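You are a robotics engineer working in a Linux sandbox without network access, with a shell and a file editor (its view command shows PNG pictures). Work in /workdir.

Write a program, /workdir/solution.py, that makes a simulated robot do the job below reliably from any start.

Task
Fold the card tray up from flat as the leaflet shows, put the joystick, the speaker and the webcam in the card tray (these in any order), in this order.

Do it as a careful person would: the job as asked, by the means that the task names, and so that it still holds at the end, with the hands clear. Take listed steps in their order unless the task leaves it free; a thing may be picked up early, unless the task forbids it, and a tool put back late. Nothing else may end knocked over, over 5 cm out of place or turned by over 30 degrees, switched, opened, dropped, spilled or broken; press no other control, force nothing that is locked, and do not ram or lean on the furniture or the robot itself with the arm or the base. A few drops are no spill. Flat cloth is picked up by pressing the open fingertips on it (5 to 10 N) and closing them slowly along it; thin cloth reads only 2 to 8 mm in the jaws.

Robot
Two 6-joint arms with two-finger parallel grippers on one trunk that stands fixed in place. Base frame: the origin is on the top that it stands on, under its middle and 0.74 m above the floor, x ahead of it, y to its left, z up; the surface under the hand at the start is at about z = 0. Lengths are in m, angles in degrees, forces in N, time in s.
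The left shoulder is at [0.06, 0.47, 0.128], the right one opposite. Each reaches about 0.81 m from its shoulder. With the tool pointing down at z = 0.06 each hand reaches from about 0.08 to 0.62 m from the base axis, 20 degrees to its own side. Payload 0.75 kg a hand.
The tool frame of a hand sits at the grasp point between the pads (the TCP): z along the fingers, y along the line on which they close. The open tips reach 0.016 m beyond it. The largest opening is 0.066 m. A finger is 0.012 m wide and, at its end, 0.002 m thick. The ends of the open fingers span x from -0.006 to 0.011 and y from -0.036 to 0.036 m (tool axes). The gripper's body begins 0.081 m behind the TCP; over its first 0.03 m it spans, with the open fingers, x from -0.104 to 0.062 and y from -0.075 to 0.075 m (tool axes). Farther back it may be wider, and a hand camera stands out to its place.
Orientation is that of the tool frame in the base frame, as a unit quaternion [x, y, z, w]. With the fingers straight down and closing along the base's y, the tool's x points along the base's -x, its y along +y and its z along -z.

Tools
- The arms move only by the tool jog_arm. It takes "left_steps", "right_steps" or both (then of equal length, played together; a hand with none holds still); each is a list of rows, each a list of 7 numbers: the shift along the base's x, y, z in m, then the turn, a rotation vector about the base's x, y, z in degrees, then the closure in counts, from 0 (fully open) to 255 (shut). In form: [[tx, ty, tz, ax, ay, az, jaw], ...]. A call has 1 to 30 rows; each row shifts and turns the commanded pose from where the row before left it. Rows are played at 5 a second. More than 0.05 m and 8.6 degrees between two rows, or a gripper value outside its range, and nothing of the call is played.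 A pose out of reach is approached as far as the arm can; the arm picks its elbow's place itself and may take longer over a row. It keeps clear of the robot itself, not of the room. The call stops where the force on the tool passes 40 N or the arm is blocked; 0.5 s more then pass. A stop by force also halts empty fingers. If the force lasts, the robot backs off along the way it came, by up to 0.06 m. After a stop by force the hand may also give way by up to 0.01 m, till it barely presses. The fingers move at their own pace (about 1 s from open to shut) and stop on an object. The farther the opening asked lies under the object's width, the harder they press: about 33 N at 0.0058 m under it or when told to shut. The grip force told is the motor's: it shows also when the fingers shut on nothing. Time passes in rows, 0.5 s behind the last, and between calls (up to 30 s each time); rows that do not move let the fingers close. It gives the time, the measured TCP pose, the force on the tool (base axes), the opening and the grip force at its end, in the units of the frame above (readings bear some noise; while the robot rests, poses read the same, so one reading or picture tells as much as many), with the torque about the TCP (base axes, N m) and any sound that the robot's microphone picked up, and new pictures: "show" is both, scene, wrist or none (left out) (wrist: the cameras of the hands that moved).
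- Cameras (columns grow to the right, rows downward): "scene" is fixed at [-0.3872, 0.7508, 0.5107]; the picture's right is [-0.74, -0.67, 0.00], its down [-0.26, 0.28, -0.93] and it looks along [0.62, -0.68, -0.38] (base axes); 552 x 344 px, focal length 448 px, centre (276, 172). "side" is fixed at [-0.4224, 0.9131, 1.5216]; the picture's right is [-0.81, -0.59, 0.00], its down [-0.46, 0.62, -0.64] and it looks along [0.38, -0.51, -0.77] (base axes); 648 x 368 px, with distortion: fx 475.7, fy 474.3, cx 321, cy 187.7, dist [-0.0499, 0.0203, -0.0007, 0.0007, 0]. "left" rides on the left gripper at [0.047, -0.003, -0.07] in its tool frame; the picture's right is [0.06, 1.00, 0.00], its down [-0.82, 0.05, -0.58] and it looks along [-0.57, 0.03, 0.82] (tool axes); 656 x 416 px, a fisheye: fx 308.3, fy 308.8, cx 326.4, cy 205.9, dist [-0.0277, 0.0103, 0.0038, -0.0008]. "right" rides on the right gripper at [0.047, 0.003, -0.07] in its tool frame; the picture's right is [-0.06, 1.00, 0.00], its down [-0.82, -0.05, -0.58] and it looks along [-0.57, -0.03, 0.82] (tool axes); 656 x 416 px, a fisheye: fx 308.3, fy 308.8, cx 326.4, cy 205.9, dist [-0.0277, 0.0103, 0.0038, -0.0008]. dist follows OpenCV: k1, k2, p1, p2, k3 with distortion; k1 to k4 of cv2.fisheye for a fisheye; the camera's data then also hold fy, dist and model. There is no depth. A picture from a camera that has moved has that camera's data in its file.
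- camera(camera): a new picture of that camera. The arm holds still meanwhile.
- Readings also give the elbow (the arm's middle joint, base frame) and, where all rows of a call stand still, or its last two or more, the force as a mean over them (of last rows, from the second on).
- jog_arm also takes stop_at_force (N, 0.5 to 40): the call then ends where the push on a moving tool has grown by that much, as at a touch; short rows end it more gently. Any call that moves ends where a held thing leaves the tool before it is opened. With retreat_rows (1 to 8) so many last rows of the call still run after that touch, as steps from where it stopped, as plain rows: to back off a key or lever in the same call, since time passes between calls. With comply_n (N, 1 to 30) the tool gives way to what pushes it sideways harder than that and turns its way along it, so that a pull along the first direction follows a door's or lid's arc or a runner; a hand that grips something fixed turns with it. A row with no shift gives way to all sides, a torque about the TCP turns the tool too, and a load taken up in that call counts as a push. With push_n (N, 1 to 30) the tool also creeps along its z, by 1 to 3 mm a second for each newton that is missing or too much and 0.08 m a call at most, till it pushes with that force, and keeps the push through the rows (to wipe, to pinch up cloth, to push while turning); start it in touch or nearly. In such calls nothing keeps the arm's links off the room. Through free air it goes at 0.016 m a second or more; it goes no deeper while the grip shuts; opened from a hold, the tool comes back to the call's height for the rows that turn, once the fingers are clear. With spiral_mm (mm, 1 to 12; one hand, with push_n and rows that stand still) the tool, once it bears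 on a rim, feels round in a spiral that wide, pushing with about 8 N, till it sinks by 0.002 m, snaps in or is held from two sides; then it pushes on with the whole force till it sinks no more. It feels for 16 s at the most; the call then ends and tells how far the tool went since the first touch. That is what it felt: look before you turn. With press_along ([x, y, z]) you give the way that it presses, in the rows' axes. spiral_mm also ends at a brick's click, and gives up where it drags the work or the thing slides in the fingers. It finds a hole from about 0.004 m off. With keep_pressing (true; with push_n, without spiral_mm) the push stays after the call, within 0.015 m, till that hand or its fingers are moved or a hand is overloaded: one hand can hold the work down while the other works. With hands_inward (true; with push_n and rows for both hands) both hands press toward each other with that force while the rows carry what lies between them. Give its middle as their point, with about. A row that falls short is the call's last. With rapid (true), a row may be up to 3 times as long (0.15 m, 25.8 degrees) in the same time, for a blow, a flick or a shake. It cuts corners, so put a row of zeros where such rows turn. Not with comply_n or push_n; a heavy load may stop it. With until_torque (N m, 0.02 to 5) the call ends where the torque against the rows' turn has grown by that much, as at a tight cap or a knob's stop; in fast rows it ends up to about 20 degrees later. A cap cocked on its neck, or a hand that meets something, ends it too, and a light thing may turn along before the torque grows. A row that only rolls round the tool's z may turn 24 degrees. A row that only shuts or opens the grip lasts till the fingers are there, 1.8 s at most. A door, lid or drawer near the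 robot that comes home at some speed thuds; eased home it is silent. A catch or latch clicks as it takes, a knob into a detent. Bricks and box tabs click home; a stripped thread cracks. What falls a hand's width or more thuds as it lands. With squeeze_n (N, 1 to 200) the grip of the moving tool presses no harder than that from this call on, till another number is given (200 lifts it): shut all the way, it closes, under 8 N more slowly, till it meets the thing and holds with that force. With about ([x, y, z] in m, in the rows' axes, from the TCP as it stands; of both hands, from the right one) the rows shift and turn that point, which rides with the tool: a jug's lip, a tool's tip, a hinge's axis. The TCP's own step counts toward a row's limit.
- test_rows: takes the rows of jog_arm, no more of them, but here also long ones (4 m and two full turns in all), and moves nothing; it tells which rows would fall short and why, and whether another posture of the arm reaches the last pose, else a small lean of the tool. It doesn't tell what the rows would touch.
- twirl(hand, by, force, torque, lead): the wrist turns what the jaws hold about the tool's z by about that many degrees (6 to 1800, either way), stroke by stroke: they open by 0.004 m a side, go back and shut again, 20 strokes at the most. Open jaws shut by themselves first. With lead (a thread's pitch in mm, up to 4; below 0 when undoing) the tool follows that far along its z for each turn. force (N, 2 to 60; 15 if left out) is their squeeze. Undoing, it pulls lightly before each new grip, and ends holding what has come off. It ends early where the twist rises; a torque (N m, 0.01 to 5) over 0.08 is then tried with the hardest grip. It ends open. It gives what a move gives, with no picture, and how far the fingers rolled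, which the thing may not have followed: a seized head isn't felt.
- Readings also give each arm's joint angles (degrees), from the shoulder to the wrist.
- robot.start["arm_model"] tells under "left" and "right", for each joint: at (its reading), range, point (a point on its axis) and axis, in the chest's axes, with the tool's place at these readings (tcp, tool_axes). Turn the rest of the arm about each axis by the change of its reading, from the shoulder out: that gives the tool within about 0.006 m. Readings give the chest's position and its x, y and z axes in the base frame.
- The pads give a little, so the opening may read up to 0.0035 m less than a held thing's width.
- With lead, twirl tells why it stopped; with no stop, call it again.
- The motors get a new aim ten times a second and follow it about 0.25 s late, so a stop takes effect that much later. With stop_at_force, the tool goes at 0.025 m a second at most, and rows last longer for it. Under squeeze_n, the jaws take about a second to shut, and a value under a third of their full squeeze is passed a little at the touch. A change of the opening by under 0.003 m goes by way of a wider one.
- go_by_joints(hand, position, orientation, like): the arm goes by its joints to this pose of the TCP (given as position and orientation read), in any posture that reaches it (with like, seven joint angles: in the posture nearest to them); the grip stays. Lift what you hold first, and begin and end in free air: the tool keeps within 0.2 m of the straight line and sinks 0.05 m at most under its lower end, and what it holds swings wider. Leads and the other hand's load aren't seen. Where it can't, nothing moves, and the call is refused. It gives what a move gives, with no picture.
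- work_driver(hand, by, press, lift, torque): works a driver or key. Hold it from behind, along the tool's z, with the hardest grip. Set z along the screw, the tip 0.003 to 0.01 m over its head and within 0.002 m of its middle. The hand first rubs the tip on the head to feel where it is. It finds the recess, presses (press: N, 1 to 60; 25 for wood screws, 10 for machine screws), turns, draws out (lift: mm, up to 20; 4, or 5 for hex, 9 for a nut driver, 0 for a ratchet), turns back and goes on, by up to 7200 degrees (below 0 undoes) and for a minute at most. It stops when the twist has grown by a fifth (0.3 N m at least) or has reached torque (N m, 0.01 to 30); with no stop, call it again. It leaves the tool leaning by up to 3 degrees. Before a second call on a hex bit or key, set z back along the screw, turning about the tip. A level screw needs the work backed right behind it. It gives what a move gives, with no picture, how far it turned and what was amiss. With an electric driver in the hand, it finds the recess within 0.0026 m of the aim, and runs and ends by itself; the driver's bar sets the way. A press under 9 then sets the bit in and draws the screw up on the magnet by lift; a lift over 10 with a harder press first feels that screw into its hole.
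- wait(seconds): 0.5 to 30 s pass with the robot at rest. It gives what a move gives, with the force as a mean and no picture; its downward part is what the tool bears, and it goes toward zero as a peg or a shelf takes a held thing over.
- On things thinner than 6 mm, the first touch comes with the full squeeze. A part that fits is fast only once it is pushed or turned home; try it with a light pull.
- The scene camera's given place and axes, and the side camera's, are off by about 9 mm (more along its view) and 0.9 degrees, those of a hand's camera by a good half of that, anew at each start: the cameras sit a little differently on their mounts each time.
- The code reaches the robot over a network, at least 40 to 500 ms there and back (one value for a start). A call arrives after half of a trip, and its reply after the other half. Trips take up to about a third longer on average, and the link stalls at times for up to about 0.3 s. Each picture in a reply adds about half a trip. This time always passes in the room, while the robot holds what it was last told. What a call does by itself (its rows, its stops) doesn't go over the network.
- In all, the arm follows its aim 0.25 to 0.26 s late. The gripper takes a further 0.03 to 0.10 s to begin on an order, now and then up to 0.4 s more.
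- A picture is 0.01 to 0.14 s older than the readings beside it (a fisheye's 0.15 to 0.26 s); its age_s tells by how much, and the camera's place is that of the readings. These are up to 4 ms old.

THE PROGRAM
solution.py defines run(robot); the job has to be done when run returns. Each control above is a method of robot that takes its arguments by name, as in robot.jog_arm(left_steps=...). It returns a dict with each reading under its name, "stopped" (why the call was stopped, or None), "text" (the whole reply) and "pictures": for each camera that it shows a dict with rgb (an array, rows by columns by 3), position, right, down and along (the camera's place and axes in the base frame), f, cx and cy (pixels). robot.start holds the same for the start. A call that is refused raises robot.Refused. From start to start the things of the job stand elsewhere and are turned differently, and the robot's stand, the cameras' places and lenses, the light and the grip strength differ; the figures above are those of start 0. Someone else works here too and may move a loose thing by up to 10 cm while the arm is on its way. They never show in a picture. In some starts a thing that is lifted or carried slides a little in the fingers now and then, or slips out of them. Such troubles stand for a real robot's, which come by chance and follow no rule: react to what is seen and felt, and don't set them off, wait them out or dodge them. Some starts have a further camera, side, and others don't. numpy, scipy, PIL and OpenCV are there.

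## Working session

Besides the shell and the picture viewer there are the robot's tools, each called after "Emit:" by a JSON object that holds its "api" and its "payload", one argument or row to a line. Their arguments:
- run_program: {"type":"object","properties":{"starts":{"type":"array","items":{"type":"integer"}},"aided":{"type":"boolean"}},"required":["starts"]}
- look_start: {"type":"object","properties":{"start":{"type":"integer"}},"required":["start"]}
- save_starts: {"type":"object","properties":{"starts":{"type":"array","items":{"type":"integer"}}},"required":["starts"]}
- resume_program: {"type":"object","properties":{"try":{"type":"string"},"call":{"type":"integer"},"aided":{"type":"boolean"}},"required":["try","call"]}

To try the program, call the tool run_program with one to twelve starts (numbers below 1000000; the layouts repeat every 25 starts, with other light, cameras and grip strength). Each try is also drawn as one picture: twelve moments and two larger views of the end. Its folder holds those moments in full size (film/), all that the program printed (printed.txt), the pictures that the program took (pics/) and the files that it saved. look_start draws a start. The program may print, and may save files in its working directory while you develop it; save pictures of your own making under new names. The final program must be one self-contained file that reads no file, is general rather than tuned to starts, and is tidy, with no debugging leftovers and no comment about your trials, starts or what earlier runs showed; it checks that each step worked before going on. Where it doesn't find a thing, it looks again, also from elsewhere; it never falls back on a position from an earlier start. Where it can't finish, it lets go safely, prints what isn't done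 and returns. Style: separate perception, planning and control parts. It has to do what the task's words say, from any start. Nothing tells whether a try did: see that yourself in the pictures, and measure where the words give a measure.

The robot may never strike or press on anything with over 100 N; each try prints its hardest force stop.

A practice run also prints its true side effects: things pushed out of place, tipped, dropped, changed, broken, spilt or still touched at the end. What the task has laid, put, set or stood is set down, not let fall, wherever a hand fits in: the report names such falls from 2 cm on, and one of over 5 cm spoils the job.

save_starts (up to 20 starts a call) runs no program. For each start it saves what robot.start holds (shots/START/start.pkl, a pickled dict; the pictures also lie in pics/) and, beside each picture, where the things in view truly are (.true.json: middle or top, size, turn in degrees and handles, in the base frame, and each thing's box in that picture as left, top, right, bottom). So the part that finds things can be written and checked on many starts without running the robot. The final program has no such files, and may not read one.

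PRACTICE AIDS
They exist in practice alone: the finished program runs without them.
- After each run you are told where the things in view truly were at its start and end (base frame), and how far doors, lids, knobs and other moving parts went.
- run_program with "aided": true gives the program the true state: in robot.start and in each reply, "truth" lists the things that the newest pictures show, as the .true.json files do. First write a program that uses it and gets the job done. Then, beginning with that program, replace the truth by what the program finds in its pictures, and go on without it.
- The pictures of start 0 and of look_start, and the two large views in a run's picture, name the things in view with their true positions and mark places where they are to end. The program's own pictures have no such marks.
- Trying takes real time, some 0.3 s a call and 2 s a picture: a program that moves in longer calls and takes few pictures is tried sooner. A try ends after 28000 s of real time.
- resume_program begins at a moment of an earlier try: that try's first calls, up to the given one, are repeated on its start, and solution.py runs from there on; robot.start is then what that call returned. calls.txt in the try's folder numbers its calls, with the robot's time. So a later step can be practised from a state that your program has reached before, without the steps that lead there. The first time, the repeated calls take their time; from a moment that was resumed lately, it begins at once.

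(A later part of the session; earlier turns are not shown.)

Emit:
{"api": "run_program", "payload": {
  "starts": [301,303,323,310,313,322,324,308,302,317]
}}

```text
start 301: the program ran to its end; ended at 768 s after 271 calls; force stops 0; side effects: none; picture: runs/060_start301/film.png
truly, at the start (base frame, m): card tray middle [0.155, 0.028, 0.001], turned -76.0 degrees; joystick middle [0.313, -0.294, 0.02], turned 64.0 degrees; card tray inside top [0.159, 0.029, 0.002], turned -76.0 degrees; speaker middle [0.255, -0.266, 0.014], turned 64.0 degrees; webcam middle [0.194, -0.236, 0.018], turned 64.0 degrees; purple plug middle [0.536, 0.501, 0.007], turned 90.0 degrees; purple plug middle [0.536, 0.559, 0.007], turned 90.0 degrees; yellow plug middle [0.538, 0.617, 0.007], turned 90.0 degrees; yellow plug middle [0.538, 0.675, 0.007], turned 90.0 degrees; purple lead middle [0.648, 0.53, 0.003]; white plug middle [0.536, 0.733, 0.007], turned 90.0 degrees; yellow lead middle [0.648, 0.646, 0.003]; wiring chart middle [0.286, 0.82, 0.133], turned 90.0 degrees; kit parts tray middle [0.259, -0.268, 0.006], turned 64.0 degrees; folding leaflet middle [0.41, 0.097, 0.133], turned -93.0 degrees; white plug middle [0.536, 0.791, 0.007], turned 90.0 degrees
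truly, at the end (base frame, m): card tray middle [0.181, 0.01, 0.001], turned -90.0 degrees; joystick middle [0.178, 0.061, 0.018], turned 92.0 degrees; card tray inside top [0.185, 0.01, 0.002], turned -90.0 degrees; speaker middle [0.179, -0.044, 0.012], turned 63.0 degrees; webcam middle [0.179, 0.004, 0.016], turned 92.0 degrees; card tray left wall top middle [0.182, 0.104, 0.048], turned to 89.0 degrees (shut 90.0, open 0.0); card tray left front ear middle [0.143, 0.104, 0.025], turned to 89.5 degrees (shut 90.0, open 0.0); card tray left outer wall middle [0.182, 0.106, 0.025], turned to 89.4 degrees (shut 90.0, open 0.0); card tray right wall top middle [0.181, -0.084, 0.048], turned to 90.6 degrees (shut 90.0, open 0.0); card tray left inner wall middle [0.182, 0.101, 0.025], turned to 90.1 degrees (shut 90.0, open 0.0); kit parts tray middle [0.259, -0.268, 0.006], turned 64.0 degrees; card tray left back ear middle [0.22, 0.104, 0.025], turned to 89.5 degrees (shut 90.0, open 0.0); card tray right outer wall middle [0.181, -0.086, 0.025], turned to 89.4 degrees (shut 90.0, open 0.0); card tray right front ear middle [0.143, -0.083, 0.025], turned to 89.5 degrees (shut 90.0, open 0.0); card tray right inner wall middle [0.181, -0.081, 0.025], turned to 88.5 degrees (shut 90.0, open 0.0); card tray right back ear middle [0.22, -0.084, 0.025], turned to 89.5 degrees (shut 90.0, open 0.0)
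truly, parts that move: card tray left inner wall turns from 90 (shut) to 0 (open) degrees: 0 at the start, -0.1 to 106.8 on the way, 90.1 at the end; card tray left wall top turns from 90 (shut) to 0 (open) degrees: 0 at the start, -0.1 to 90.5 on the way, 89 at the end; card tray left back ear turns from 90 (shut) to 0 (open) degrees: 0 at the start, -13.8 to 146.2 on the way, 89.5 at the end; card tray left outer wall turns from 90 (shut) to 0 (open) degrees: 0 at the start, -0.2 to 90.5 on the way, 89.4 at the end; card tray right inner wall turns from 90 (shut) to 0 (open) degrees: 0 at the start, 0 to 106.6 on the way, 88.5 at the end; card tray right wall top turns from 90 (shut) to 0 (open) degrees: 0 at the start, -0.1 to 99.9 on the way, 90.6 at the end; card tray right front ear turns from 90 (shut) to 0 (open) degrees: 0 at the start, -18.1 to 145.2 on the way, 89.5 at the end; card tray right outer wall turns from 90 (shut) to 0 (open) degrees: 0 at the start, -0.2 to 89.8 on the way, 89.4 at the end

start 303: the program ran to its end; ended at 844 s after 283 calls; force stops 0; side effects: none; picture: runs/060_start303/film.png
truly, at the start (base frame, m): card tray middle [0.13, 0.1, 0.001], turned -90.0 degrees; joystick middle [0.032, -0.176, 0.02], turned -177.0 degrees; card tray inside top [0.134, 0.1, 0.002], turned -90.0 degrees; speaker middle [0.035, -0.24, 0.014], turned -177.0 degrees; webcam middle [0.038, -0.308, 0.018], turned -177.0 degrees; purple plug middle [0.536, 0.501, 0.007], turned 90.0 degrees; purple plug middle [0.536, 0.559, 0.007], turned 90.0 degrees; yellow plug middle [0.538, 0.675, 0.007], turned 90.0 degrees; purple lead middle [0.648, 0.53, 0.003]; card tray left back ear middle [0.218, 0.222, 0.001], turned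 to 0.0 degrees (shut 90.0, open 0.0); yellow lead middle [0.648, 0.646, 0.003]; wiring chart middle [0.286, 0.82, 0.133], turned 90.0 degrees; card tray left inner wall middle [0.13, 0.271, 0.001], turned to 0.0 degrees (shut 90.0, open 0.0); kit parts tray middle [0.035, -0.236, 0.006], turned -177.0 degrees; card tray left wall top middle [0.13, 0.245, 0.001], turned to 0.0 degrees (shut 90.0, open 0.0); card tray left outer wall middle [0.13, 0.219, 0.001], turned to 0.0 degrees (shut 90.0, open 0.0)
truly, at the end (base frame, m): card tray middle [0.154, 0.008, 0.001], turned -90.0 degrees; joystick middle [0.153, 0.062, 0.018], turned 176.0 degrees; card tray inside top [0.158, 0.008, 0.002], turned -90.0 degrees; speaker middle [0.152, 0.01, 0.012], turned -176.0 degrees; webcam middle [0.151, -0.041, 0.016], turned 176.0 degrees; card tray left wall top middle [0.154, 0.102, 0.048], turned to 89.3 degrees (shut 90.0, open 0.0); card tray right wall top middle [0.154, -0.085, 0.048], turned to 88.7 degrees (shut 90.0, open 0.0); card tray left outer wall middle [0.154, 0.105, 0.025], turned to 89.4 degrees (shut 90.0, open 0.0); card tray left inner wall middle [0.154, 0.099, 0.025], turned to 89.8 degrees (shut 90.0, open 0.0); card tray left back ear middle [0.191, 0.102, 0.024], turned to 89.6 degrees (shut 90.0, open 0.0); card tray left front ear middle [0.116, 0.102, 0.025], turned to 89.5 degrees (shut 90.0, open 0.0); card tray right outer wall middle [0.154, -0.088, 0.025], turned to 89.4 degrees (shut 90.0, open 0.0); card tray right inner wall middle [0.154, -0.082, 0.025], turned to 90.5 degrees (shut 90.0, open 0.0); card tray right back ear middle [0.191, -0.085, 0.024], turned to 89.6 degrees (shut 90.0, open 0.0); kit parts tray middle [0.035,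 -0.236, 0.006], turned -177.0 degrees; card tray right front ear middle [0.116, -0.085, 0.025], turned to 89.5 degrees (shut 90.0, open 0.0)
truly, parts that move: card tray left back ear turns from 90 (shut) to 0 (open) degrees: 0 at the start, -17.4 to 144.3 on the way, 89.6 at the end; card tray left inner wall turns from 90 (shut) to 0 (open) degrees: 0 at the start, 0 to 106.6 on the way, 89.8 at the end; card tray left wall top turns from 90 (shut) to 0 (open) degrees: 0 at the start, 0 to 100.8 on the way, 89.3 at the end; card tray left outer wall turns from 90 (shut) to 0 (open) degrees: 0 at the start, -0.2 to 90.1 on the way, 89.4 at the end; card tray left front ear turns from 90 (shut) to 0 (open) degrees: 0 at the start, -17.4 to 146.1 on the way, 89.5 at the end; card tray back wall turns from 90 (shut) to 0 (open) degrees: 0 at the start, 0 to 145.4 on the way, 88.7 at the end; card tray right inner wall turns from 90 (shut) to 0 (open) degrees: 0 at the start, 0 to 107 on the way, 90.5 at the end; card tray front wall turns from 90 (shut) to 0 (open) degrees: 0 at the start, 0 to 145.2 on the way, 86.9 at the end

start 323: the program ran to its end; ended at 741 s after 238 calls; force stops 0; side effects: none; picture: runs/060_start323/film.png
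truly, at the start (base frame, m): card tray middle [0.138, 0.02, 0.001], turned -93.0 degrees; joystick middle [0.285, -0.293, 0.02], turned 121.0 degrees; card tray inside top [0.142, 0.019, 0.002], turned -93.0 degrees; speaker middle [0.23, -0.326, 0.014], turned 121.0 degrees; webcam middle [0.172, -0.361, 0.018], turned 121.0 degrees; purple plug middle [0.536, 0.451, 0.007], turned 90.0 degrees; purple plug middle [0.536, 0.509, 0.007], turned 90.0 degrees; kit parts tray middle [0.234, -0.324, 0.006], turned 121.0 degrees; yellow plug middle [0.538, 0.567, 0.007], turned 90.0 degrees; yellow plug middle [0.538, 0.625, 0.007], turned 90.0 degrees; white plug middle [0.536, 0.683, 0.007], turned 90.0 degrees; purple lead middle [0.648, 0.48, 0.003]; wiring chart middle [0.286, 0.77, 0.133], turned 90.0 degrees; yellow lead middle [0.648, 0.596, 0.003]; white plug middle [0.536, 0.741, 0.007], turned 90.0 degrees; card tray right back ear middle [0.219, -0.107, 0.001], turned to 0.0 degrees (shut 90.0, open 0.0)
truly, at the end (base frame, m): card tray middle [0.135, 0.008, 0.001], turned -89.0 degrees; joystick middle [0.135, 0.057, 0.018], turned 91.0 degrees; card tray inside top [0.139, 0.008, 0.002], turned -89.0 degrees; speaker middle [0.136, -0.046, 0.012], turned 123.0 degrees; webcam middle [0.134, 0.005, 0.016], turned -179.0 degrees; card tray left wall top middle [0.133, 0.102, 0.048], turned to 89.8 degrees (shut 90.0, open 0.0); card tray right wall top middle [0.137, -0.086, 0.048], turned to 89.3 degrees (shut 90.0, open 0.0); card tray left outer wall middle [0.133, 0.104, 0.025], turned to 89.4 degrees (shut 90.0, open 0.0); card tray left back ear middle [0.171, 0.102, 0.024], turned to 89.6 degrees (shut 90.0, open 0.0); kit parts tray middle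 [0.234, -0.324, 0.006], turned 121.0 degrees; card tray left inner wall middle [0.133, 0.099, 0.025], turned to 89.3 degrees (shut 90.0, open 0.0); card tray right outer wall middle [0.137, -0.088, 0.025], turned to 89.4 degrees (shut 90.0, open 0.0); card tray right back ear middle [0.174, -0.085, 0.024], turned to 89.6 degrees (shut 90.0, open 0.0); card tray right inner wall middle [0.136, -0.083, 0.025], turned to 89.8 degrees (shut 90.0, open 0.0); card tray left front ear middle [0.095, 0.101, 0.025], turned to 89.5 degrees (shut 90.0, open 0.0); card tray right front ear middle [0.098, -0.087, 0.025], turned to 89.5 degrees (shut 90.0, open 0.0)
truly, parts that move: card tray right back ear turns from 90 (shut) to 0 (open) degrees: 0 at the start, -21.8 to 146.9 on the way, 89.6 at the end; card tray left inner wall turns from 90 (shut) to 0 (open) degrees: 0 at the start, 0 to 106.1 on the way, 89.3 at the end; card tray left wall top turns from 90 (shut) to 0 (open) degrees: 0 at the start, 0 to 100.6 on the way, 89.8 at the end; card tray right inner wall turns from 90 (shut) to 0 (open) degrees: 0 at the start, -0.2 to 110 on the way, 89.8 at the end; card tray left outer wall turns from 90 (shut) to 0 (open) degrees: 0 at the start, -0.2 to 89.8 on the way, 89.4 at the end; card tray right wall top turns from 90 (shut) to 0 (open) degrees: 0 at the start, -0.1 to 100 on the way, 89.3 at the end; card tray left back ear turns from 90 (shut) to 0 (open) degrees: 0 at the start, -21.8 to 145.2 on the way, 89.6 at the end; card tray left front ear turns from 90 (shut) to 0 (open) degrees: 0 at the start, -27 to 144.2 on the way, 89.5 at the end
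stand_flap left: left hand out of reach, approached as far as the arm can: row 3 (row 3: the arm would meet the robot's body; short by 0.009 m and 0.0 degrees)

start 310: the program ran to its end; ended at 667 s after 228 calls; force stops 0; side effects: none; picture: runs/060_start310/film.png
truly, at the start (base frame, m): card tray middle [0.143, 0.034, 0.001], turned -90.0 degrees; joystick middle [0.042, -0.25, 0.02], turned -110.0 degrees; card tray inside top [0.147, 0.034, 0.002], turned -90.0 degrees; speaker middle [0.102, -0.273, 0.014], turned -110.0 degrees; webcam middle [0.166, -0.296, 0.018], turned -110.0 degrees; purple plug middle [0.536, 0.501, 0.007], turned 90.0 degrees; purple plug middle [0.536, 0.559, 0.007], turned 90.0 degrees; yellow plug middle [0.538, 0.675, 0.007], turned 90.0 degrees; kit parts tray middle [0.098, -0.271, 0.006], turned -110.0 degrees; purple lead middle [0.648, 0.53, 0.003]; white plug middle [0.536, 0.733, 0.007], turned 90.0 degrees; wiring chart middle [0.286, 0.82, 0.133], turned 90.0 degrees; yellow lead middle [0.648, 0.646, 0.003]; card tray right inner wall middle [0.142, -0.137, 0.001], turned to 0.0 degrees (shut 90.0, open 0.0); folding leaflet middle [0.376, 0.095, 0.133], turned -80.0 degrees; card tray right back ear middle [0.231, -0.089, 0.001], turned to 0.0 degrees (shut 90.0, open 0.0)
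truly, at the end (base frame, m): card tray middle [0.157, 0.015, 0.001], turned -90.0 degrees; joystick middle [0.157, 0.064, 0.018], turned -89.0 degrees; card tray inside top [0.161, 0.015, 0.002], turned -90.0 degrees; speaker middle [0.158, -0.038, 0.012], turned -106.0 degrees; webcam middle [0.158, 0.006, 0.016], turned -89.0 degrees; card tray left wall top middle [0.157, 0.109, 0.048], turned to 89.8 degrees (shut 90.0, open 0.0); kit parts tray middle [0.098, -0.271, 0.006], turned -110.0 degrees; card tray right wall top middle [0.157, -0.079, 0.048], turned to 90.1 degrees (shut 90.0, open 0.0); card tray left outer wall middle [0.157, 0.111, 0.025], turned to 89.4 degrees (shut 90.0, open 0.0); card tray left inner wall middle [0.157, 0.106, 0.025], turned to 89.3 degrees (shut 90.0, open 0.0); card tray left back ear middle [0.195, 0.109, 0.024], turned to 89.5 degrees (shut 90.0, open 0.0); card tray left front ear middle [0.119, 0.109, 0.024], turned to 89.5 degrees (shut 90.0, open 0.0); card tray right outer wall middle [0.157, -0.081, 0.025], turned to 89.4 degrees (shut 90.0, open 0.0); card tray right inner wall middle [0.157, -0.076, 0.025], turned to 89.0 degrees (shut 90.0, open 0.0); card tray right back ear middle [0.195, -0.079, 0.024], turned to 89.6 degrees (shut 90.0, open 0.0); card tray right front ear middle [0.119, -0.079, 0.024], turned to 89.5 degrees (shut 90.0, open 0.0)
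truly, parts that move: card tray right inner wall turns from 90 (shut) to 0 (open) degrees: 0 at the start, 0 to 106.1 on the way, 89 at the end; card tray right back ear turns from 90 (shut) to 0 (open) degrees: 0 at the start, -12.9 to 147.4 on the way, 89.6 at the end; card tray left inner wall turns from 90 (shut) to 0 (open) degrees: 0 at the start, 0 to 106 on the way, 89.3 at the end; card tray left wall top turns from 90 (shut) to 0 (open) degrees: 0 at the start, 0 to 100.8 on the way, 89.8 at the end; card tray left outer wall turns from 90 (shut) to 0 (open) degrees: 0 at the start, -0.2 to 90.5 on the way, 89.4 at the end; card tray left back ear turns from 90 (shut) to 0 (open) degrees: 0 at the start, -12.9 to 142.2 on the way, 89.5 at the end; card tray right wall top turns from 90 (shut) to 0 (open) degrees: 0 at the start, 0 to 97.8 on the way, 90.1 at the end; card tray left front ear turns from 90 (shut) to 0 (open) degrees: 0 at the start, -20.4 to 145.6 on the way, 89.5 at the end

start 313: the program ran to its end; ended at 708 s after 251 calls; force stops 0; side effects: none; picture: runs/060_start313/film.png
truly, at the start (base frame, m): card tray middle [0.154, 0.087, 0.001], turned -89.0 degrees; joystick middle [0.205, -0.248, 0.02], turned -83.0 degrees; card tray inside top [0.158, 0.087, 0.002], turned -89.0 degrees; speaker middle [0.269, -0.239, 0.014], turned -83.0 degrees; webcam middle [0.336, -0.231, 0.018], turned -83.0 degrees; folding leaflet middle [0.377, 0.101, 0.133], turned -88.0 degrees; card tray back wall middle [0.244, 0.088, 0.001], turned to 0.0 degrees (shut 90.0, open 0.0); card tray right back ear middle [0.244, -0.034, 0.001], turned to 0.0 degrees (shut 90.0, open 0.0); card tray left back ear middle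 [0.24, 0.211, 0.001], turned to 0.0 degrees (shut 90.0, open 0.0); card tray right outer wall middle [0.156, -0.032, 0.001], turned to 0.0 degrees (shut 90.0, open 0.0); card tray right wall top middle [0.156, -0.058, 0.001], turned to 0.0 degrees (shut 90.0, open 0.0); card tray right inner wall middle [0.156, -0.084, 0.001], turned to 0.0 degrees (shut 90.0, open 0.0); card tray left outer wall middle [0.152, 0.206, 0.001], turned to 0.0 degrees (shut 90.0, open 0.0); kit parts tray middle [0.265, -0.24, 0.006], turned -83.0 degrees; card tray left wall top middle [0.152, 0.232, 0.001], turned to 0.0 degrees (shut 90.0, open 0.0); card tray front wall middle [0.064, 0.086, 0.001], turned to 0.0 degrees (shut 90.0, open 0.0)
truly, at the end (base frame, m): card tray middle [0.177, 0.003, 0.001], turned -90.0 degrees; joystick middle [0.177, 0.002, 0.018], turned -91.0 degrees; card tray inside top [0.181, 0.003, 0.002], turned -90.0 degrees; speaker middle [0.175, -0.051, 0.012], turned -63.0 degrees; webcam middle [0.176, 0.051, 0.016], turned -90.0 degrees; card tray right wall top middle [0.176, -0.091, 0.048], turned to 91.5 degrees (shut 90.0, open 0.0); card tray left wall top middle [0.177, 0.097, 0.048], turned to 90.3 degrees (shut 90.0, open 0.0); kit parts tray middle [0.264, -0.24, 0.006], turned -83.0 degrees; card tray right outer wall middle [0.176, -0.093, 0.025], turned to 89.4 degrees (shut 90.0, open 0.0); card tray left outer wall middle [0.177, 0.099, 0.025], turned to 89.4 degrees (shut 90.0, open 0.0); card tray left front ear middle [0.139, 0.097, 0.025], turned to 89.5 degrees (shut 90.0, open 0.0); card tray right front ear middle [0.138, -0.09, 0.025], turned to 89.5 degrees (shut 90.0, open 0.0); card tray right inner wall middle [0.176,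 -0.088, 0.025], turned to 87.6 degrees (shut 90.0, open 0.0); card tray left inner wall middle [0.177, 0.094, 0.025], turned to 88.8 degrees (shut 90.0, open 0.0); card tray right back ear middle [0.214, -0.091, 0.024], turned to 89.6 degrees (shut 90.0, open 0.0); card tray left back ear middle [0.215, 0.097, 0.024], turned to 89.6 degrees (shut 90.0, open 0.0)
truly, parts that move: card tray back wall turns from 90 (shut) to 0 (open) degrees: 0 at the start, 0 to 144.7 on the way, 88.9 at the end; card tray right back ear turns from 90 (shut) to 0 (open) degrees: 0 at the start, -14.8 to 146.4 on the way, 89.6 at the end; card tray left back ear turns from 90 (shut) to 0 (open) degrees: 0 at the start, -14.8 to 146.6 on the way, 89.6 at the end; card tray right outer wall turns from 90 (shut) to 0 (open) degrees: 0 at the start, -0.2 to 89.7 on the way, 89.4 at the end; card tray right wall top turns from 90 (shut) to 0 (open) degrees: 0 at the start, 0 to 93 on the way, 91.5 at the end; card tray right inner wall turns from 90 (shut) to 0 (open) degrees: 0 at the start, 0 to 106.7 on the way, 87.6 at the end; card tray left outer wall turns from 90 (shut) to 0 (open) degrees: 0 at the start, -0.7 to 89.7 on the way, 89.4 at the end; card tray left wall top turns from 90 (shut) to 0 (open) degrees: 0 at the start, -0.1 to 100.3 on the way, 90.3 at the end

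start 322: the program ran to its end; ended at 679 s after 227 calls; force stops 0; side effects: none; picture: runs/060_start322/film.png
truly, at the start (base frame, m): card tray middle [0.149, 0.066, 0.001], turned -90.0 degrees; joystick middle [0.215, -0.236, 0.02], turned -115.0 degrees; card tray inside top [0.153, 0.066, 0.002], turned -90.0 degrees; speaker middle [0.273, -0.263, 0.014], turned -115.0 degrees; webcam middle [0.335, -0.291, 0.018], turned -115.0 degrees; folding leaflet middle [0.367, 0.124, 0.133], turned -88.0 degrees; card tray back wall middle [0.238, 0.066, 0.001], turned to 0.0 degrees (shut 90.0, open 0.0); card tray right back ear middle [0.236, -0.057, 0.001], turned to 0.0 degrees (shut 90.0, open 0.0); card tray right outer wall middle [0.148, -0.053, 0.001], turned to 0.0 degrees (shut 90.0, open 0.0); card tray right wall top middle [0.148, -0.079, 0.001], turned to 0.0 degrees (shut 90.0, open 0.0); card tray left back ear middle [0.237, 0.188, 0.001], turned to 0.0 degrees (shut 90.0, open 0.0); kit parts tray middle [0.27, -0.261, 0.006], turned -115.0 degrees; card tray right inner wall middle [0.148, -0.105, 0.001], turned to 0.0 degrees (shut 90.0, open 0.0); card tray left outer wall middle [0.149, 0.186, 0.001], turned to 0.0 degrees (shut 90.0, open 0.0); card tray front wall middle [0.059, 0.066, 0.001], turned to 0.0 degrees (shut 90.0, open 0.0); card tray left wall top middle [0.149, 0.211, 0.001], turned to 0.0 degrees (shut 90.0, open 0.0)
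truly, at the end (base frame, m): card tray middle [0.137, 0.008, 0.001], turned -90.0 degrees; joystick middle [0.134, -0.046, 0.018], turned -91.0 degrees; card tray inside top [0.141, 0.008, 0.002], turned -90.0 degrees; speaker middle [0.134, 0.007, 0.012], turned -120.0 degrees; webcam middle [0.136, 0.058, 0.016], turned -92.0 degrees; card tray left wall top middle [0.137, 0.101, 0.048], turned to 87.7 degrees (shut 90.0, open 0.0); card tray right wall top middle [0.136, -0.086, 0.048], turned to 90.6 degrees (shut 90.0, open 0.0); card tray left outer wall middle [0.137, 0.104, 0.025], turned to 89.4 degrees (shut 90.0, open 0.0); card tray left back ear middle [0.175, 0.101, 0.024], turned to 89.6 degrees (shut 90.0, open 0.0); card tray left inner wall middle [0.137, 0.098, 0.025], turned to 91.5 degrees (shut 90.0, open 0.0); kit parts tray middle [0.27, -0.261, 0.006], turned -115.0 degrees; card tray left front ear middle [0.099, 0.101, 0.025], turned to 89.5 degrees (shut 90.0, open 0.0); card tray right outer wall middle [0.136, -0.088, 0.025], turned to 89.4 degrees (shut 90.0, open 0.0); card tray right back ear middle [0.173, -0.086, 0.024], turned to 89.6 degrees (shut 90.0, open 0.0); card tray right inner wall middle [0.136, -0.083, 0.025], turned to 88.5 degrees (shut 90.0, open 0.0); card tray right front ear middle [0.098, -0.086, 0.025], turned to 89.5 degrees (shut 90.0, open 0.0)
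truly, parts that move: card tray back wall turns from 90 (shut) to 0 (open) degrees: 0 at the start, 0 to 145.7 on the way, 88.6 at the end; card tray right back ear turns from 90 (shut) to 0 (open) degrees: 0 at the start, -18.4 to 145.6 on the way, 89.6 at the end; card tray right outer wall turns from 90 (shut) to 0 (open) degrees: 0 at the start, -0.2 to 90.5 on the way, 89.4 at the end; card tray right wall top turns from 90 (shut) to 0 (open) degrees: 0 at the start, 0 to 99.9 on the way, 90.6 at the end; card tray left back ear turns from 90 (shut) to 0 (open) degrees: 0 at the start, -18.4 to 145.3 on the way, 89.6 at the end; card tray right inner wall turns from 90 (shut) to 0 (open) degrees: 0 at the start, -0.1 to 108.7 on the way, 88.5 at the end; card tray left outer wall turns from 90 (shut) to 0 (open) degrees: 0 at the start, -0.2 to 90.5 on the way, 89.4 at the end; card tray front wall turns from 90 (shut) to 0 (open) degrees: 0 at the start, 0 to 145 on the way, 86.9 at the end

start 324: the program ran to its end; ended at 694 s after 252 calls; force stops 0; side effects: none; picture: runs/060_start324/film.png
truly, at the start (base frame, m): card tray middle [0.13, 0.078, 0.001], turned -88.0 degrees; joystick middle [0.274, -0.229, 0.02], turned 109.0 degrees; card tray inside top [0.134, 0.078, 0.002], turned -88.0 degrees; speaker middle [0.213, -0.249, 0.014], turned 109.0 degrees; webcam middle [0.149, -0.271, 0.018], turned 109.0 degrees; folding leaflet middle [0.365, 0.158, 0.133], turned -84.0 degrees; card tray right back ear middle [0.222, -0.041, 0.001], turned to 0.0 degrees (shut 90.0, open 0.0); card tray back wall middle [0.22, 0.081, 0.001], turned to 0.0 degrees (shut 90.0, open 0.0); card tray right outer wall middle [0.134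, -0.041, 0.001], turned to 0.0 degrees (shut 90.0, open 0.0); card tray right wall top middle [0.135, -0.067, 0.001], turned to 0.0 degrees (shut 90.0, open 0.0); card tray right inner wall middle [0.136, -0.092, 0.001], turned to 0.0 degrees (shut 90.0, open 0.0); card tray left back ear middle [0.214, 0.203, 0.001], turned to 0.0 degrees (shut 90.0, open 0.0); card tray right front ear middle [0.046, -0.047, 0.001], turned to 0.0 degrees (shut 90.0, open 0.0); card tray left outer wall middle [0.126, 0.198, 0.001], turned to 0.0 degrees (shut 90.0, open 0.0); card tray front wall middle [0.041, 0.075, 0.001], turned to 0.0 degrees (shut 90.0, open 0.0); kit parts tray middle [0.217, -0.248, 0.006], turned 109.0 degrees
truly, at the end (base frame, m): card tray middle [0.169, 0.012, 0.001], turned -89.0 degrees; joystick middle [0.168, 0.064, 0.018], turned 90.0 degrees; card tray inside top [0.173, 0.012, 0.002], turned -89.0 degrees; speaker middle [0.167, -0.038, 0.012], turned 108.0 degrees; webcam middle [0.165, 0.009, 0.016], turned 92.0 degrees; card tray left wall top middle [0.169, 0.106, 0.048], turned to 88.9 degrees (shut 90.0, open 0.0); kit parts tray middle [0.217, -0.248, 0.006], turned 109.0 degrees; card tray right wall top middle [0.17, -0.081, 0.048], turned to 91.1 degrees (shut 90.0, open 0.0); card tray left outer wall middle [0.169, 0.108, 0.025], turned to 89.4 degrees (shut 90.0, open 0.0); card tray left front ear middle [0.13, 0.106, 0.025], turned to 89.5 degrees (shut 90.0, open 0.0); card tray left inner wall middle [0.169, 0.103, 0.025], turned to 90.2 degrees (shut 90.0, open 0.0); card tray left back ear middle [0.207, 0.106, 0.024], turned to 89.5 degrees (shut 90.0, open 0.0); card tray right outer wall middle [0.17, -0.084, 0.025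], turned to 89.4 degrees (shut 90.0, open 0.0); card tray right front ear middle [0.132, -0.082, 0.025], turned to 89.5 degrees (shut 90.0, open 0.0); card tray right inner wall middle [0.17, -0.078, 0.025], turned to 88.0 degrees (shut 90.0, open 0.0); card tray right back ear middle [0.208, -0.081, 0.024], turned to 89.5 degrees (shut 90.0, open 0.0)
truly, parts that move: card tray right back ear turns from 90 (shut) to 0 (open) degrees: 0 at the start, -18 to 148.4 on the way, 89.5 at the end; card tray back wall turns from 90 (shut) to 0 (open) degrees: 0 at the start, 0 to 145.6 on the way, 87.4 at the end; card tray right outer wall turns from 90 (shut) to 0 (open) degrees: 0 at the start, -0.2 to 89.8 on the way, 89.4 at the end; card tray right wall top turns from 90 (shut) to 0 (open) degrees: 0 at the start, 0 to 95.7 on the way, 91.1 at the end; card tray right inner wall turns from 90 (shut) to 0 (open) degrees: 0 at the start, -0.1 to 105.8 on the way, 88 at the end; card tray left back ear turns from 90 (shut) to 0 (open) degrees: 0 at the start, -18 to 144.7 on the way, 89.5 at the end; card tray right front ear turns from 90 (shut) to 0 (open) degrees: 0 at the start, -21.8 to 143.6 on the way, 89.5 at the end; card tray left outer wall turns from 90 (shut) to 0 (open) degrees: 0 at the start, -0.3 to 90.5 on the way, 89.4 at the end

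start 308: the program ran to its end; ended at 700 s after 249 calls; force stops 0; side effects: none; picture: runs/060_start308/film.png
truly, at the start (base frame, m): card tray middle [0.175, 0.101, 0.001], turned -92.0 degrees; joystick middle [0.219, -0.289, 0.02], turned 17.0 degrees; card tray inside top [0.179, 0.101, 0.002], turned -92.0 degrees; speaker middle [0.2, -0.228, 0.014], turned 17.0 degrees; webcam middle [0.18, -0.163, 0.018], turned 17.0 degrees; folding leaflet middle [0.415, 0.02, 0.133], turned -89.0 degrees; card tray back wall middle [0.265, 0.099, 0.001], turned to 0.0 degrees (shut 90.0, open 0.0); card tray right back ear middle [0.259, -0.024, 0.001], turned to 0.0 degrees (shut 90.0, open 0.0); card tray left back ear middle [0.267, 0.221, 0.001], turned to 0.0 degrees (shut 90.0, open 0.0); card tray right outer wall middle [0.171, -0.018, 0.001], turned to 0.0 degrees (shut 90.0, open 0.0); card tray right wall top middle [0.171, -0.044, 0.001], turned to 0.0 degrees (shut 90.0, open 0.0); card tray right inner wall middle [0.17, -0.069, 0.001], turned to 0.0 degrees (shut 90.0, open 0.0); card tray left outer wall middle [0.179, 0.221, 0.001], turned to 0.0 degrees (shut 90.0, open 0.0); kit parts tray middle [0.201, -0.232, 0.006], turned 17.0 degrees; card tray left wall top middle [0.18, 0.247, 0.001], turned to 0.0 degrees (shut 90.0, open 0.0); card tray front wall middle [0.086, 0.104, 0.001], turned to 0.0 degrees (shut 90.0, open 0.0)
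truly, at the end (base frame, m): card tray middle [0.181, 0.01, 0.001], turned -90.0 degrees; joystick middle [0.179, -0.043, 0.018], turned 0.0 degrees; card tray inside top [0.185, 0.01, 0.002], turned -90.0 degrees; speaker middle [0.178, 0.01, 0.012], turned 17.0 degrees; webcam middle [0.178, 0.062, 0.016], turned 1.0 degrees; kit parts tray middle [0.2, -0.232, 0.006], turned 17.0 degrees; card tray left wall top middle [0.181, 0.104, 0.048], turned to 89.8 degrees (shut 90.0, open 0.0); card tray right wall top middle [0.182, -0.084, 0.048], turned to 89.9 degrees (shut 90.0, open 0.0); card tray left outer wall middle [0.181, 0.106, 0.025], turned to 89.4 degrees (shut 90.0, open 0.0); card tray left front ear middle [0.142, 0.103, 0.025], turned to 89.5 degrees (shut 90.0, open 0.0); card tray left inner wall middle [0.181, 0.101, 0.025], turned to 89.3 degrees (shut 90.0, open 0.0); card tray left back ear middle [0.219, 0.104, 0.025], turned to 89.5 degrees (shut 90.0, open 0.0); card tray right outer wall middle [0.182, -0.086, 0.025], turned to 89.4 degrees (shut 90.0, open 0.0); card tray right front ear middle [0.143, -0.084, 0.025], turned to 89.5 degrees (shut 90.0, open 0.0); card tray right inner wall middle [0.182, -0.081, 0.025], turned to 89.2 degrees (shut 90.0, open 0.0); card tray right back ear middle [0.22, -0.084, 0.025], turned to 89.5 degrees (shut 90.0, open 0.0)
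truly, parts that move: card tray back wall turns from 90 (shut) to 0 (open) degrees: 0 at the start, 0 to 142.9 on the way, 86.9 at the end; card tray right back ear turns from 90 (shut) to 0 (open) degrees: 0 at the start, -11 to 146.6 on the way, 89.5 at the end; card tray left back ear turns from 90 (shut) to 0 (open) degrees: 0 at the start, -11 to 147.1 on the way, 89.5 at the end; card tray right outer wall turns from 90 (shut) to 0 (open) degrees: 0 at the start, -2.1 to 89.9 on the way, 89.4 at the end; card tray right wall top turns from 90 (shut) to 0 (open) degrees: 0 at the start, -4.2 to 99.9 on the way, 89.9 at the end; card tray right inner wall turns from 90 (shut) to 0 (open) degrees: 0 at the start, -0.2 to 106 on the way, 89.2 at the end; card tray left outer wall turns from 90 (shut) to 0 (open) degrees: 0 at the start, -0.2 to 90.3 on the way, 89.4 at the end; card tray left wall top turns from 90 (shut) to 0 (open) degrees: 0 at the start, 0 to 99.6 on the way, 89.8 at the end

start 302: the program ran to its end; ended at 623 s after 219 calls; force stops 0; side effects: none; picture: runs/060_start302/film.png
truly, at the start (base frame, m): card tray middle [0.156, 0.035, 0.001], turned -83.0 degrees; joystick middle [0.078, -0.275, 0.02], turned -105.0 degrees; card tray inside top [0.16, 0.035, 0.002], turned -83.0 degrees; speaker middle [0.14, -0.291, 0.014], turned -105.0 degrees; webcam middle [0.206, -0.309, 0.018], turned -105.0 degrees; purple plug middle [0.536, 0.451, 0.007], turned 90.0 degrees; purple plug middle [0.536, 0.509, 0.007], turned 90.0 degrees; yellow plug middle [0.538, 0.567, 0.007], turned 90.0 degrees; yellow plug middle [0.538, 0.625, 0.007], turned 90.0 degrees; kit parts tray middle [0.136, -0.29, 0.006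], turned -105.0 degrees; wiring chart middle [0.286, 0.77, 0.133], turned 90.0 degrees; white plug middle [0.536, 0.683, 0.007], turned 90.0 degrees; purple lead middle [0.648, 0.48, 0.003]; folding leaflet middle [0.402, -0.062, 0.133], turned -93.0 degrees; yellow lead middle [0.648, 0.596, 0.003]; white plug middle [0.536, 0.741, 0.007], turned 90.0 degrees
truly, at the end (base frame, m): card tray middle [0.182, 0.008, 0.001], turned -90.0 degrees; joystick middle [0.18, 0.005, 0.018], turned -91.0 degrees; card tray inside top [0.186, 0.008, 0.002], turned -90.0 degrees; speaker middle [0.179, -0.048, 0.012], turned -104.0 degrees; webcam middle [0.182, 0.058, 0.016], turned -91.0 degrees; kit parts tray middle [0.136, -0.29, 0.006], turned -105.0 degrees; card tray left wall top middle [0.182, 0.102, 0.048], turned to 89.4 degrees (shut 90.0, open 0.0); card tray right wall top middle [0.181, -0.086, 0.048], turned to 89.4 degrees (shut 90.0, open 0.0); card tray left outer wall middle [0.182, 0.104, 0.025], turned to 89.4 degrees (shut 90.0, open 0.0); card tray left front ear middle [0.144, 0.102, 0.025], turned to 89.5 degrees (shut 90.0, open 0.0); card tray left inner wall middle [0.182, 0.099, 0.025], turned to 89.7 degrees (shut 90.0, open 0.0); card tray left back ear middle [0.22, 0.101, 0.024], turned to 89.6 degrees (shut 90.0, open 0.0); card tray right outer wall middle [0.181, -0.088, 0.025], turned to 89.4 degrees (shut 90.0, open 0.0); card tray right front ear middle [0.142, -0.086, 0.025], turned to 89.5 degrees (shut 90.0, open 0.0); card tray right inner wall middle [0.181, -0.083, 0.025], turned to 89.7 degrees (shut 90.0, open 0.0); card tray right back ear middle [0.218, -0.086, 0.024], turned to 89.6 degrees (shut 90.0, open 0.0)
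truly, parts that move: card tray left inner wall turns from 90 (shut) to 0 (open) degrees: 0 at the start, 0 to 106.9 on the way, 89.7 at the end; card tray left wall top turns from 90 (shut) to 0 (open) degrees: 0 at the start, 0 to 100.5 on the way, 89.4 at the end; card tray left outer wall turns from 90 (shut) to 0 (open) degrees: 0 at the start, -0.2 to 90.4 on the way, 89.4 at the end; card tray left back ear turns from 90 (shut) to 0 (open) degrees: 0 at the start, -13.1 to 143.7 on the way, 89.6 at the end; card tray right inner wall turns from 90 (shut) to 0 (open) degrees: 0 at the start, 0 to 107.1 on the way, 89.7 at the end; card tray right wall top turns from 90 (shut) to 0 (open) degrees: 0 at the start, -0.1 to 100.4 on the way, 89.4 at the end; card tray left front ear turns from 90 (shut) to 0 (open) degrees: 0 at the start, -18.6 to 144.9 on the way, 89.5 at the end; card tray right outer wall turns from 90 (shut) to 0 (open) degrees: 0 at the start, -0.2 to 90.5 on the way, 89.4 at the end

start 317: the program ran to its end; ended at 809 s after 260 calls; force stops 0; side effects: none; picture: runs/060_start317/film.png
truly, at the start (base frame, m): card tray middle [0.129, 0.107, 0.001], turned -88.0 degrees; joystick middle [0.289, -0.291, 0.02], turned 76.0 degrees; card tray inside top [0.133, 0.107, 0.002], turned -88.0 degrees; speaker middle [0.227, -0.275, 0.014], turned 76.0 degrees; webcam middle [0.161, -0.259, 0.018], turned 76.0 degrees; folding leaflet middle [0.395, 0.137, 0.133], turned -83.0 degrees; card tray right back ear middle [0.221, -0.012, 0.001], turned to 0.0 degrees (shut 90.0, open 0.0); card tray back wall middle [0.218, 0.11, 0.001], turned to 0.0 degrees (shut 90.0, open 0.0); card tray right outer wall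 middle [0.133, -0.012, 0.001], turned to 0.0 degrees (shut 90.0, open 0.0); card tray right wall top middle [0.134, -0.038, 0.001], turned to 0.0 degrees (shut 90.0, open 0.0); card tray right inner wall middle [0.135, -0.063, 0.001], turned to 0.0 degrees (shut 90.0, open 0.0); kit parts tray middle [0.23, -0.276, 0.006], turned 76.0 degrees; card tray left back ear middle [0.213, 0.233, 0.001], turned to 0.0 degrees (shut 90.0, open 0.0); card tray front wall middle [0.039, 0.104, 0.001], turned to 0.0 degrees (shut 90.0, open 0.0); card tray left outer wall middle [0.125, 0.227, 0.001], turned to 0.0 degrees (shut 90.0, open 0.0); card tray left wall top middle [0.124, 0.252, 0.001], turned to 0.0 degrees (shut 90.0, open 0.0)
truly, at the end (base frame, m): card tray middle [0.182, 0.008, 0.001], turned -90.0 degrees; joystick middle [0.182, 0.062, 0.018], turned 90.0 degrees; card tray inside top [0.186, 0.008, 0.002], turned -90.0 degrees; speaker middle [0.182, -0.045, 0.012], turned 77.0 degrees; webcam middle [0.184, 0.004, 0.016], turned 90.0 degrees; card tray left wall top middle [0.183, 0.102, 0.048], turned to 90.0 degrees (shut 90.0, open 0.0); kit parts tray middle [0.23, -0.276, 0.006], turned 76.0 degrees; card tray right wall top middle [0.182, -0.086, 0.048], turned to 90.5 degrees (shut 90.0, open 0.0); card tray left outer wall middle [0.183, 0.104, 0.025], turned to 89.4 degrees (shut 90.0, open 0.0); card tray left front ear middle [0.145, 0.102, 0.025], turned to 89.5 degrees (shut 90.0, open 0.0); card tray left inner wall middle [0.183, 0.099, 0.025], turned to 89.1 degrees (shut 90.0, open 0.0); card tray left back ear middle [0.221, 0.102, 0.024], turned to 89.6 degrees (shut 90.0, open 0.0); card tray right outer wall middle [0.182, -0.088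, 0.025], turned to 89.4 degrees (shut 90.0, open 0.0); card tray right front ear middle [0.144, -0.085, 0.025], turned to 89.5 degrees (shut 90.0, open 0.0); card tray right inner wall middle [0.182, -0.083, 0.025], turned to 88.6 degrees (shut 90.0, open 0.0); card tray right back ear middle [0.22, -0.086, 0.024], turned to 89.6 degrees (shut 90.0, open 0.0)
truly, parts that move: card tray right back ear turns from 90 (shut) to 0 (open) degrees: 0 at the start, -12.1 to 145.7 on the way, 89.6 at the end; card tray back wall turns from 90 (shut) to 0 (open) degrees: 0 at the start, 0 to 143.4 on the way, 87.7 at the end; card tray right outer wall turns from 90 (shut) to 0 (open) degrees: 0 at the start, -0.2 to 89.7 on the way, 89.4 at the end; card tray right wall top turns from 90 (shut) to 0 (open) degrees: 0 at the start, 0 to 100.6 on the way, 90.5 at the end; card tray right inner wall turns from 90 (shut) to 0 (open) degrees: 0 at the start, 0 to 106.1 on the way, 88.6 at the end; card tray left back ear turns from 90 (shut) to 0 (open) degrees: 0 at the start, -12.1 to 141.3 on the way, 89.6 at the end; card tray front wall turns from 90 (shut) to 0 (open) degrees: 0 at the start, 0 to 143.3 on the way, 86.7 at the end; card tray left outer wall turns from 90 (shut) to 0 (open) degrees: 0 at the start, -0.2 to 89.7 on the way, 89.4 at the end
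```

View /workdir/runs/060_start317/film.png

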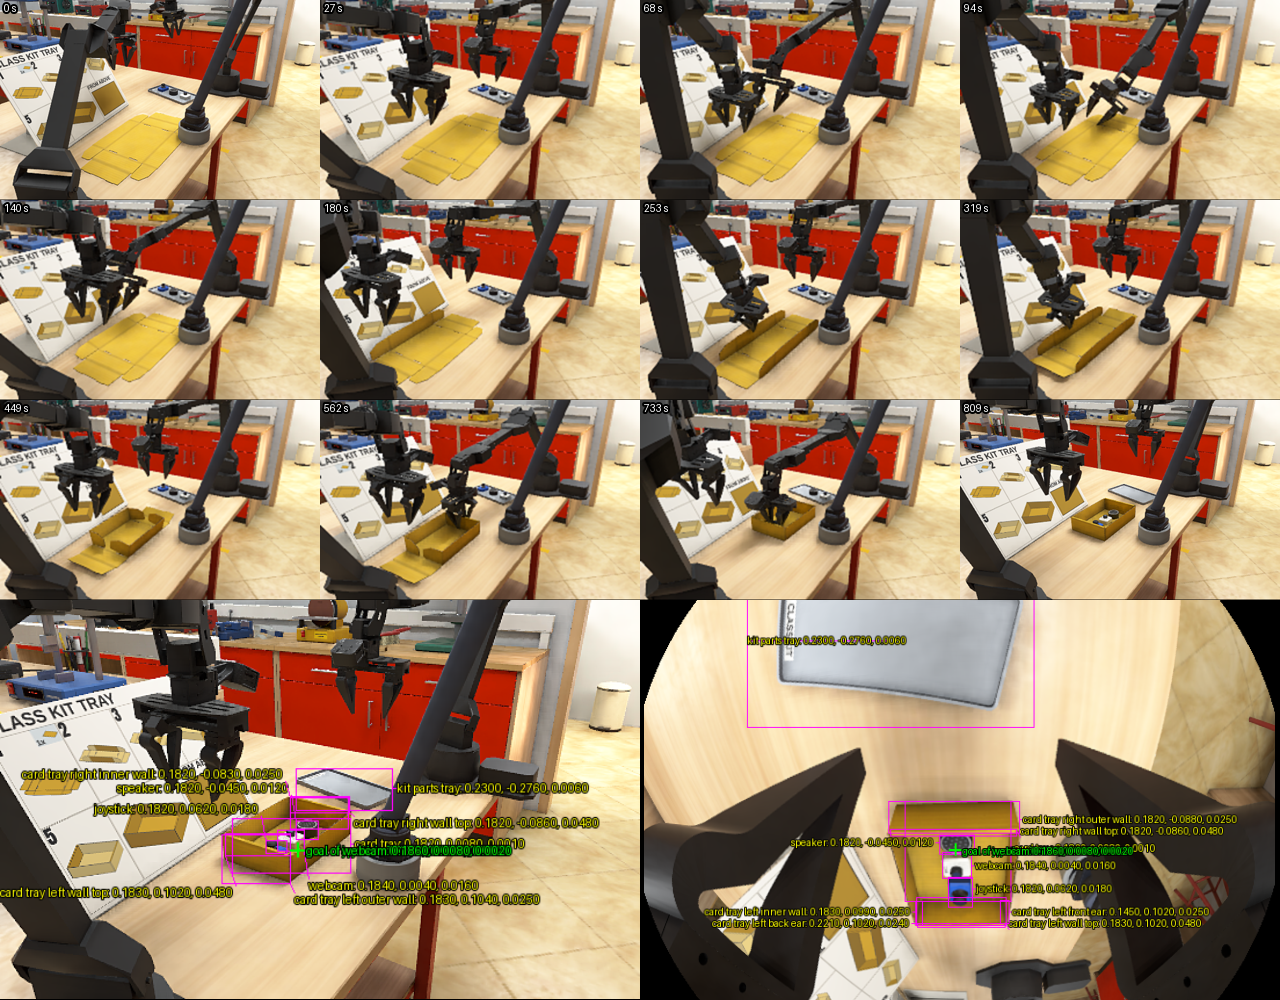

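```bash
cd /workdir; for d in runs/060*; do echo "$d $(wc -l < $d/printed.txt) $(grep -ci 'click' $d/calls.txt) $(grep -ci 'thud' $d/calls.txt) $(grep -ci 'left the tool' $d/calls.txt)"; done; ls runs/060_start317 runs/060_start317/film; head -c 600 runs/060_start317/calls.txt
```

```text
runs/060_start301 0 0 0 0
runs/060_start302 0 0 0 0
runs/060_start303 0 0 0 0
runs/060_start308 0 0 0 0
runs/060_start310 0 0 0 0
runs/060_start313 0 0 0 0
runs/060_start317 0 0 0 0
runs/060_start322 0 0 0 0
runs/060_start323 1 0 0 0
runs/060_start324 0 0 0 0
runs/060_start317:
calls.txt
film
film.png
pics
printed.txt
solution.py

runs/060_start317/film:
00_0s.png
01_27s.png
02_68s.png
03_94s.png
04_140s.png
05_180s.png
06_253s.png
07_319s.png
08_449s.png
09_562s.png
10_733s.png
11_809s.png
1 3.9 s jog_arm
2 5.0 s go_by_joints
3 6.0 s go_by_joints
4 7.9 s jog_arm
5 11.5 s jog_arm
6 15.6 s jog_arm
7 19.2 s jog_arm
8 22.7 s jog_arm
9 27.5 s jog_arm
10 33.1 s jog_arm
11 35.4 s jog_arm
12 36.6 s jog_arm
13 37.9 s jog_arm
14 39.6 s jog_arm
15 41.7 s jog_arm
16 46.1 s jog_arm
17 49.0 s jog_arm
18 52.5 s jog_arm
19 59.7 s jog_arm
20 61.4 s jog_arm
21 64.6 s jog_arm
22 67.8 s jog_arm
23 70.1 s jog_arm
24 71.3 s jog_arm
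25 72.6 s jog_arm
26 74.2 s jog_arm
27 76.3 s jog_arm
28 80.2 s jog_arm
29 81.9 s jog_arm
30 83.9 s jog_arm
31 85.4 s jog_arm
32 88.2 s jog_arm
33 93.9 s jog_arm
34 96.7 s
```

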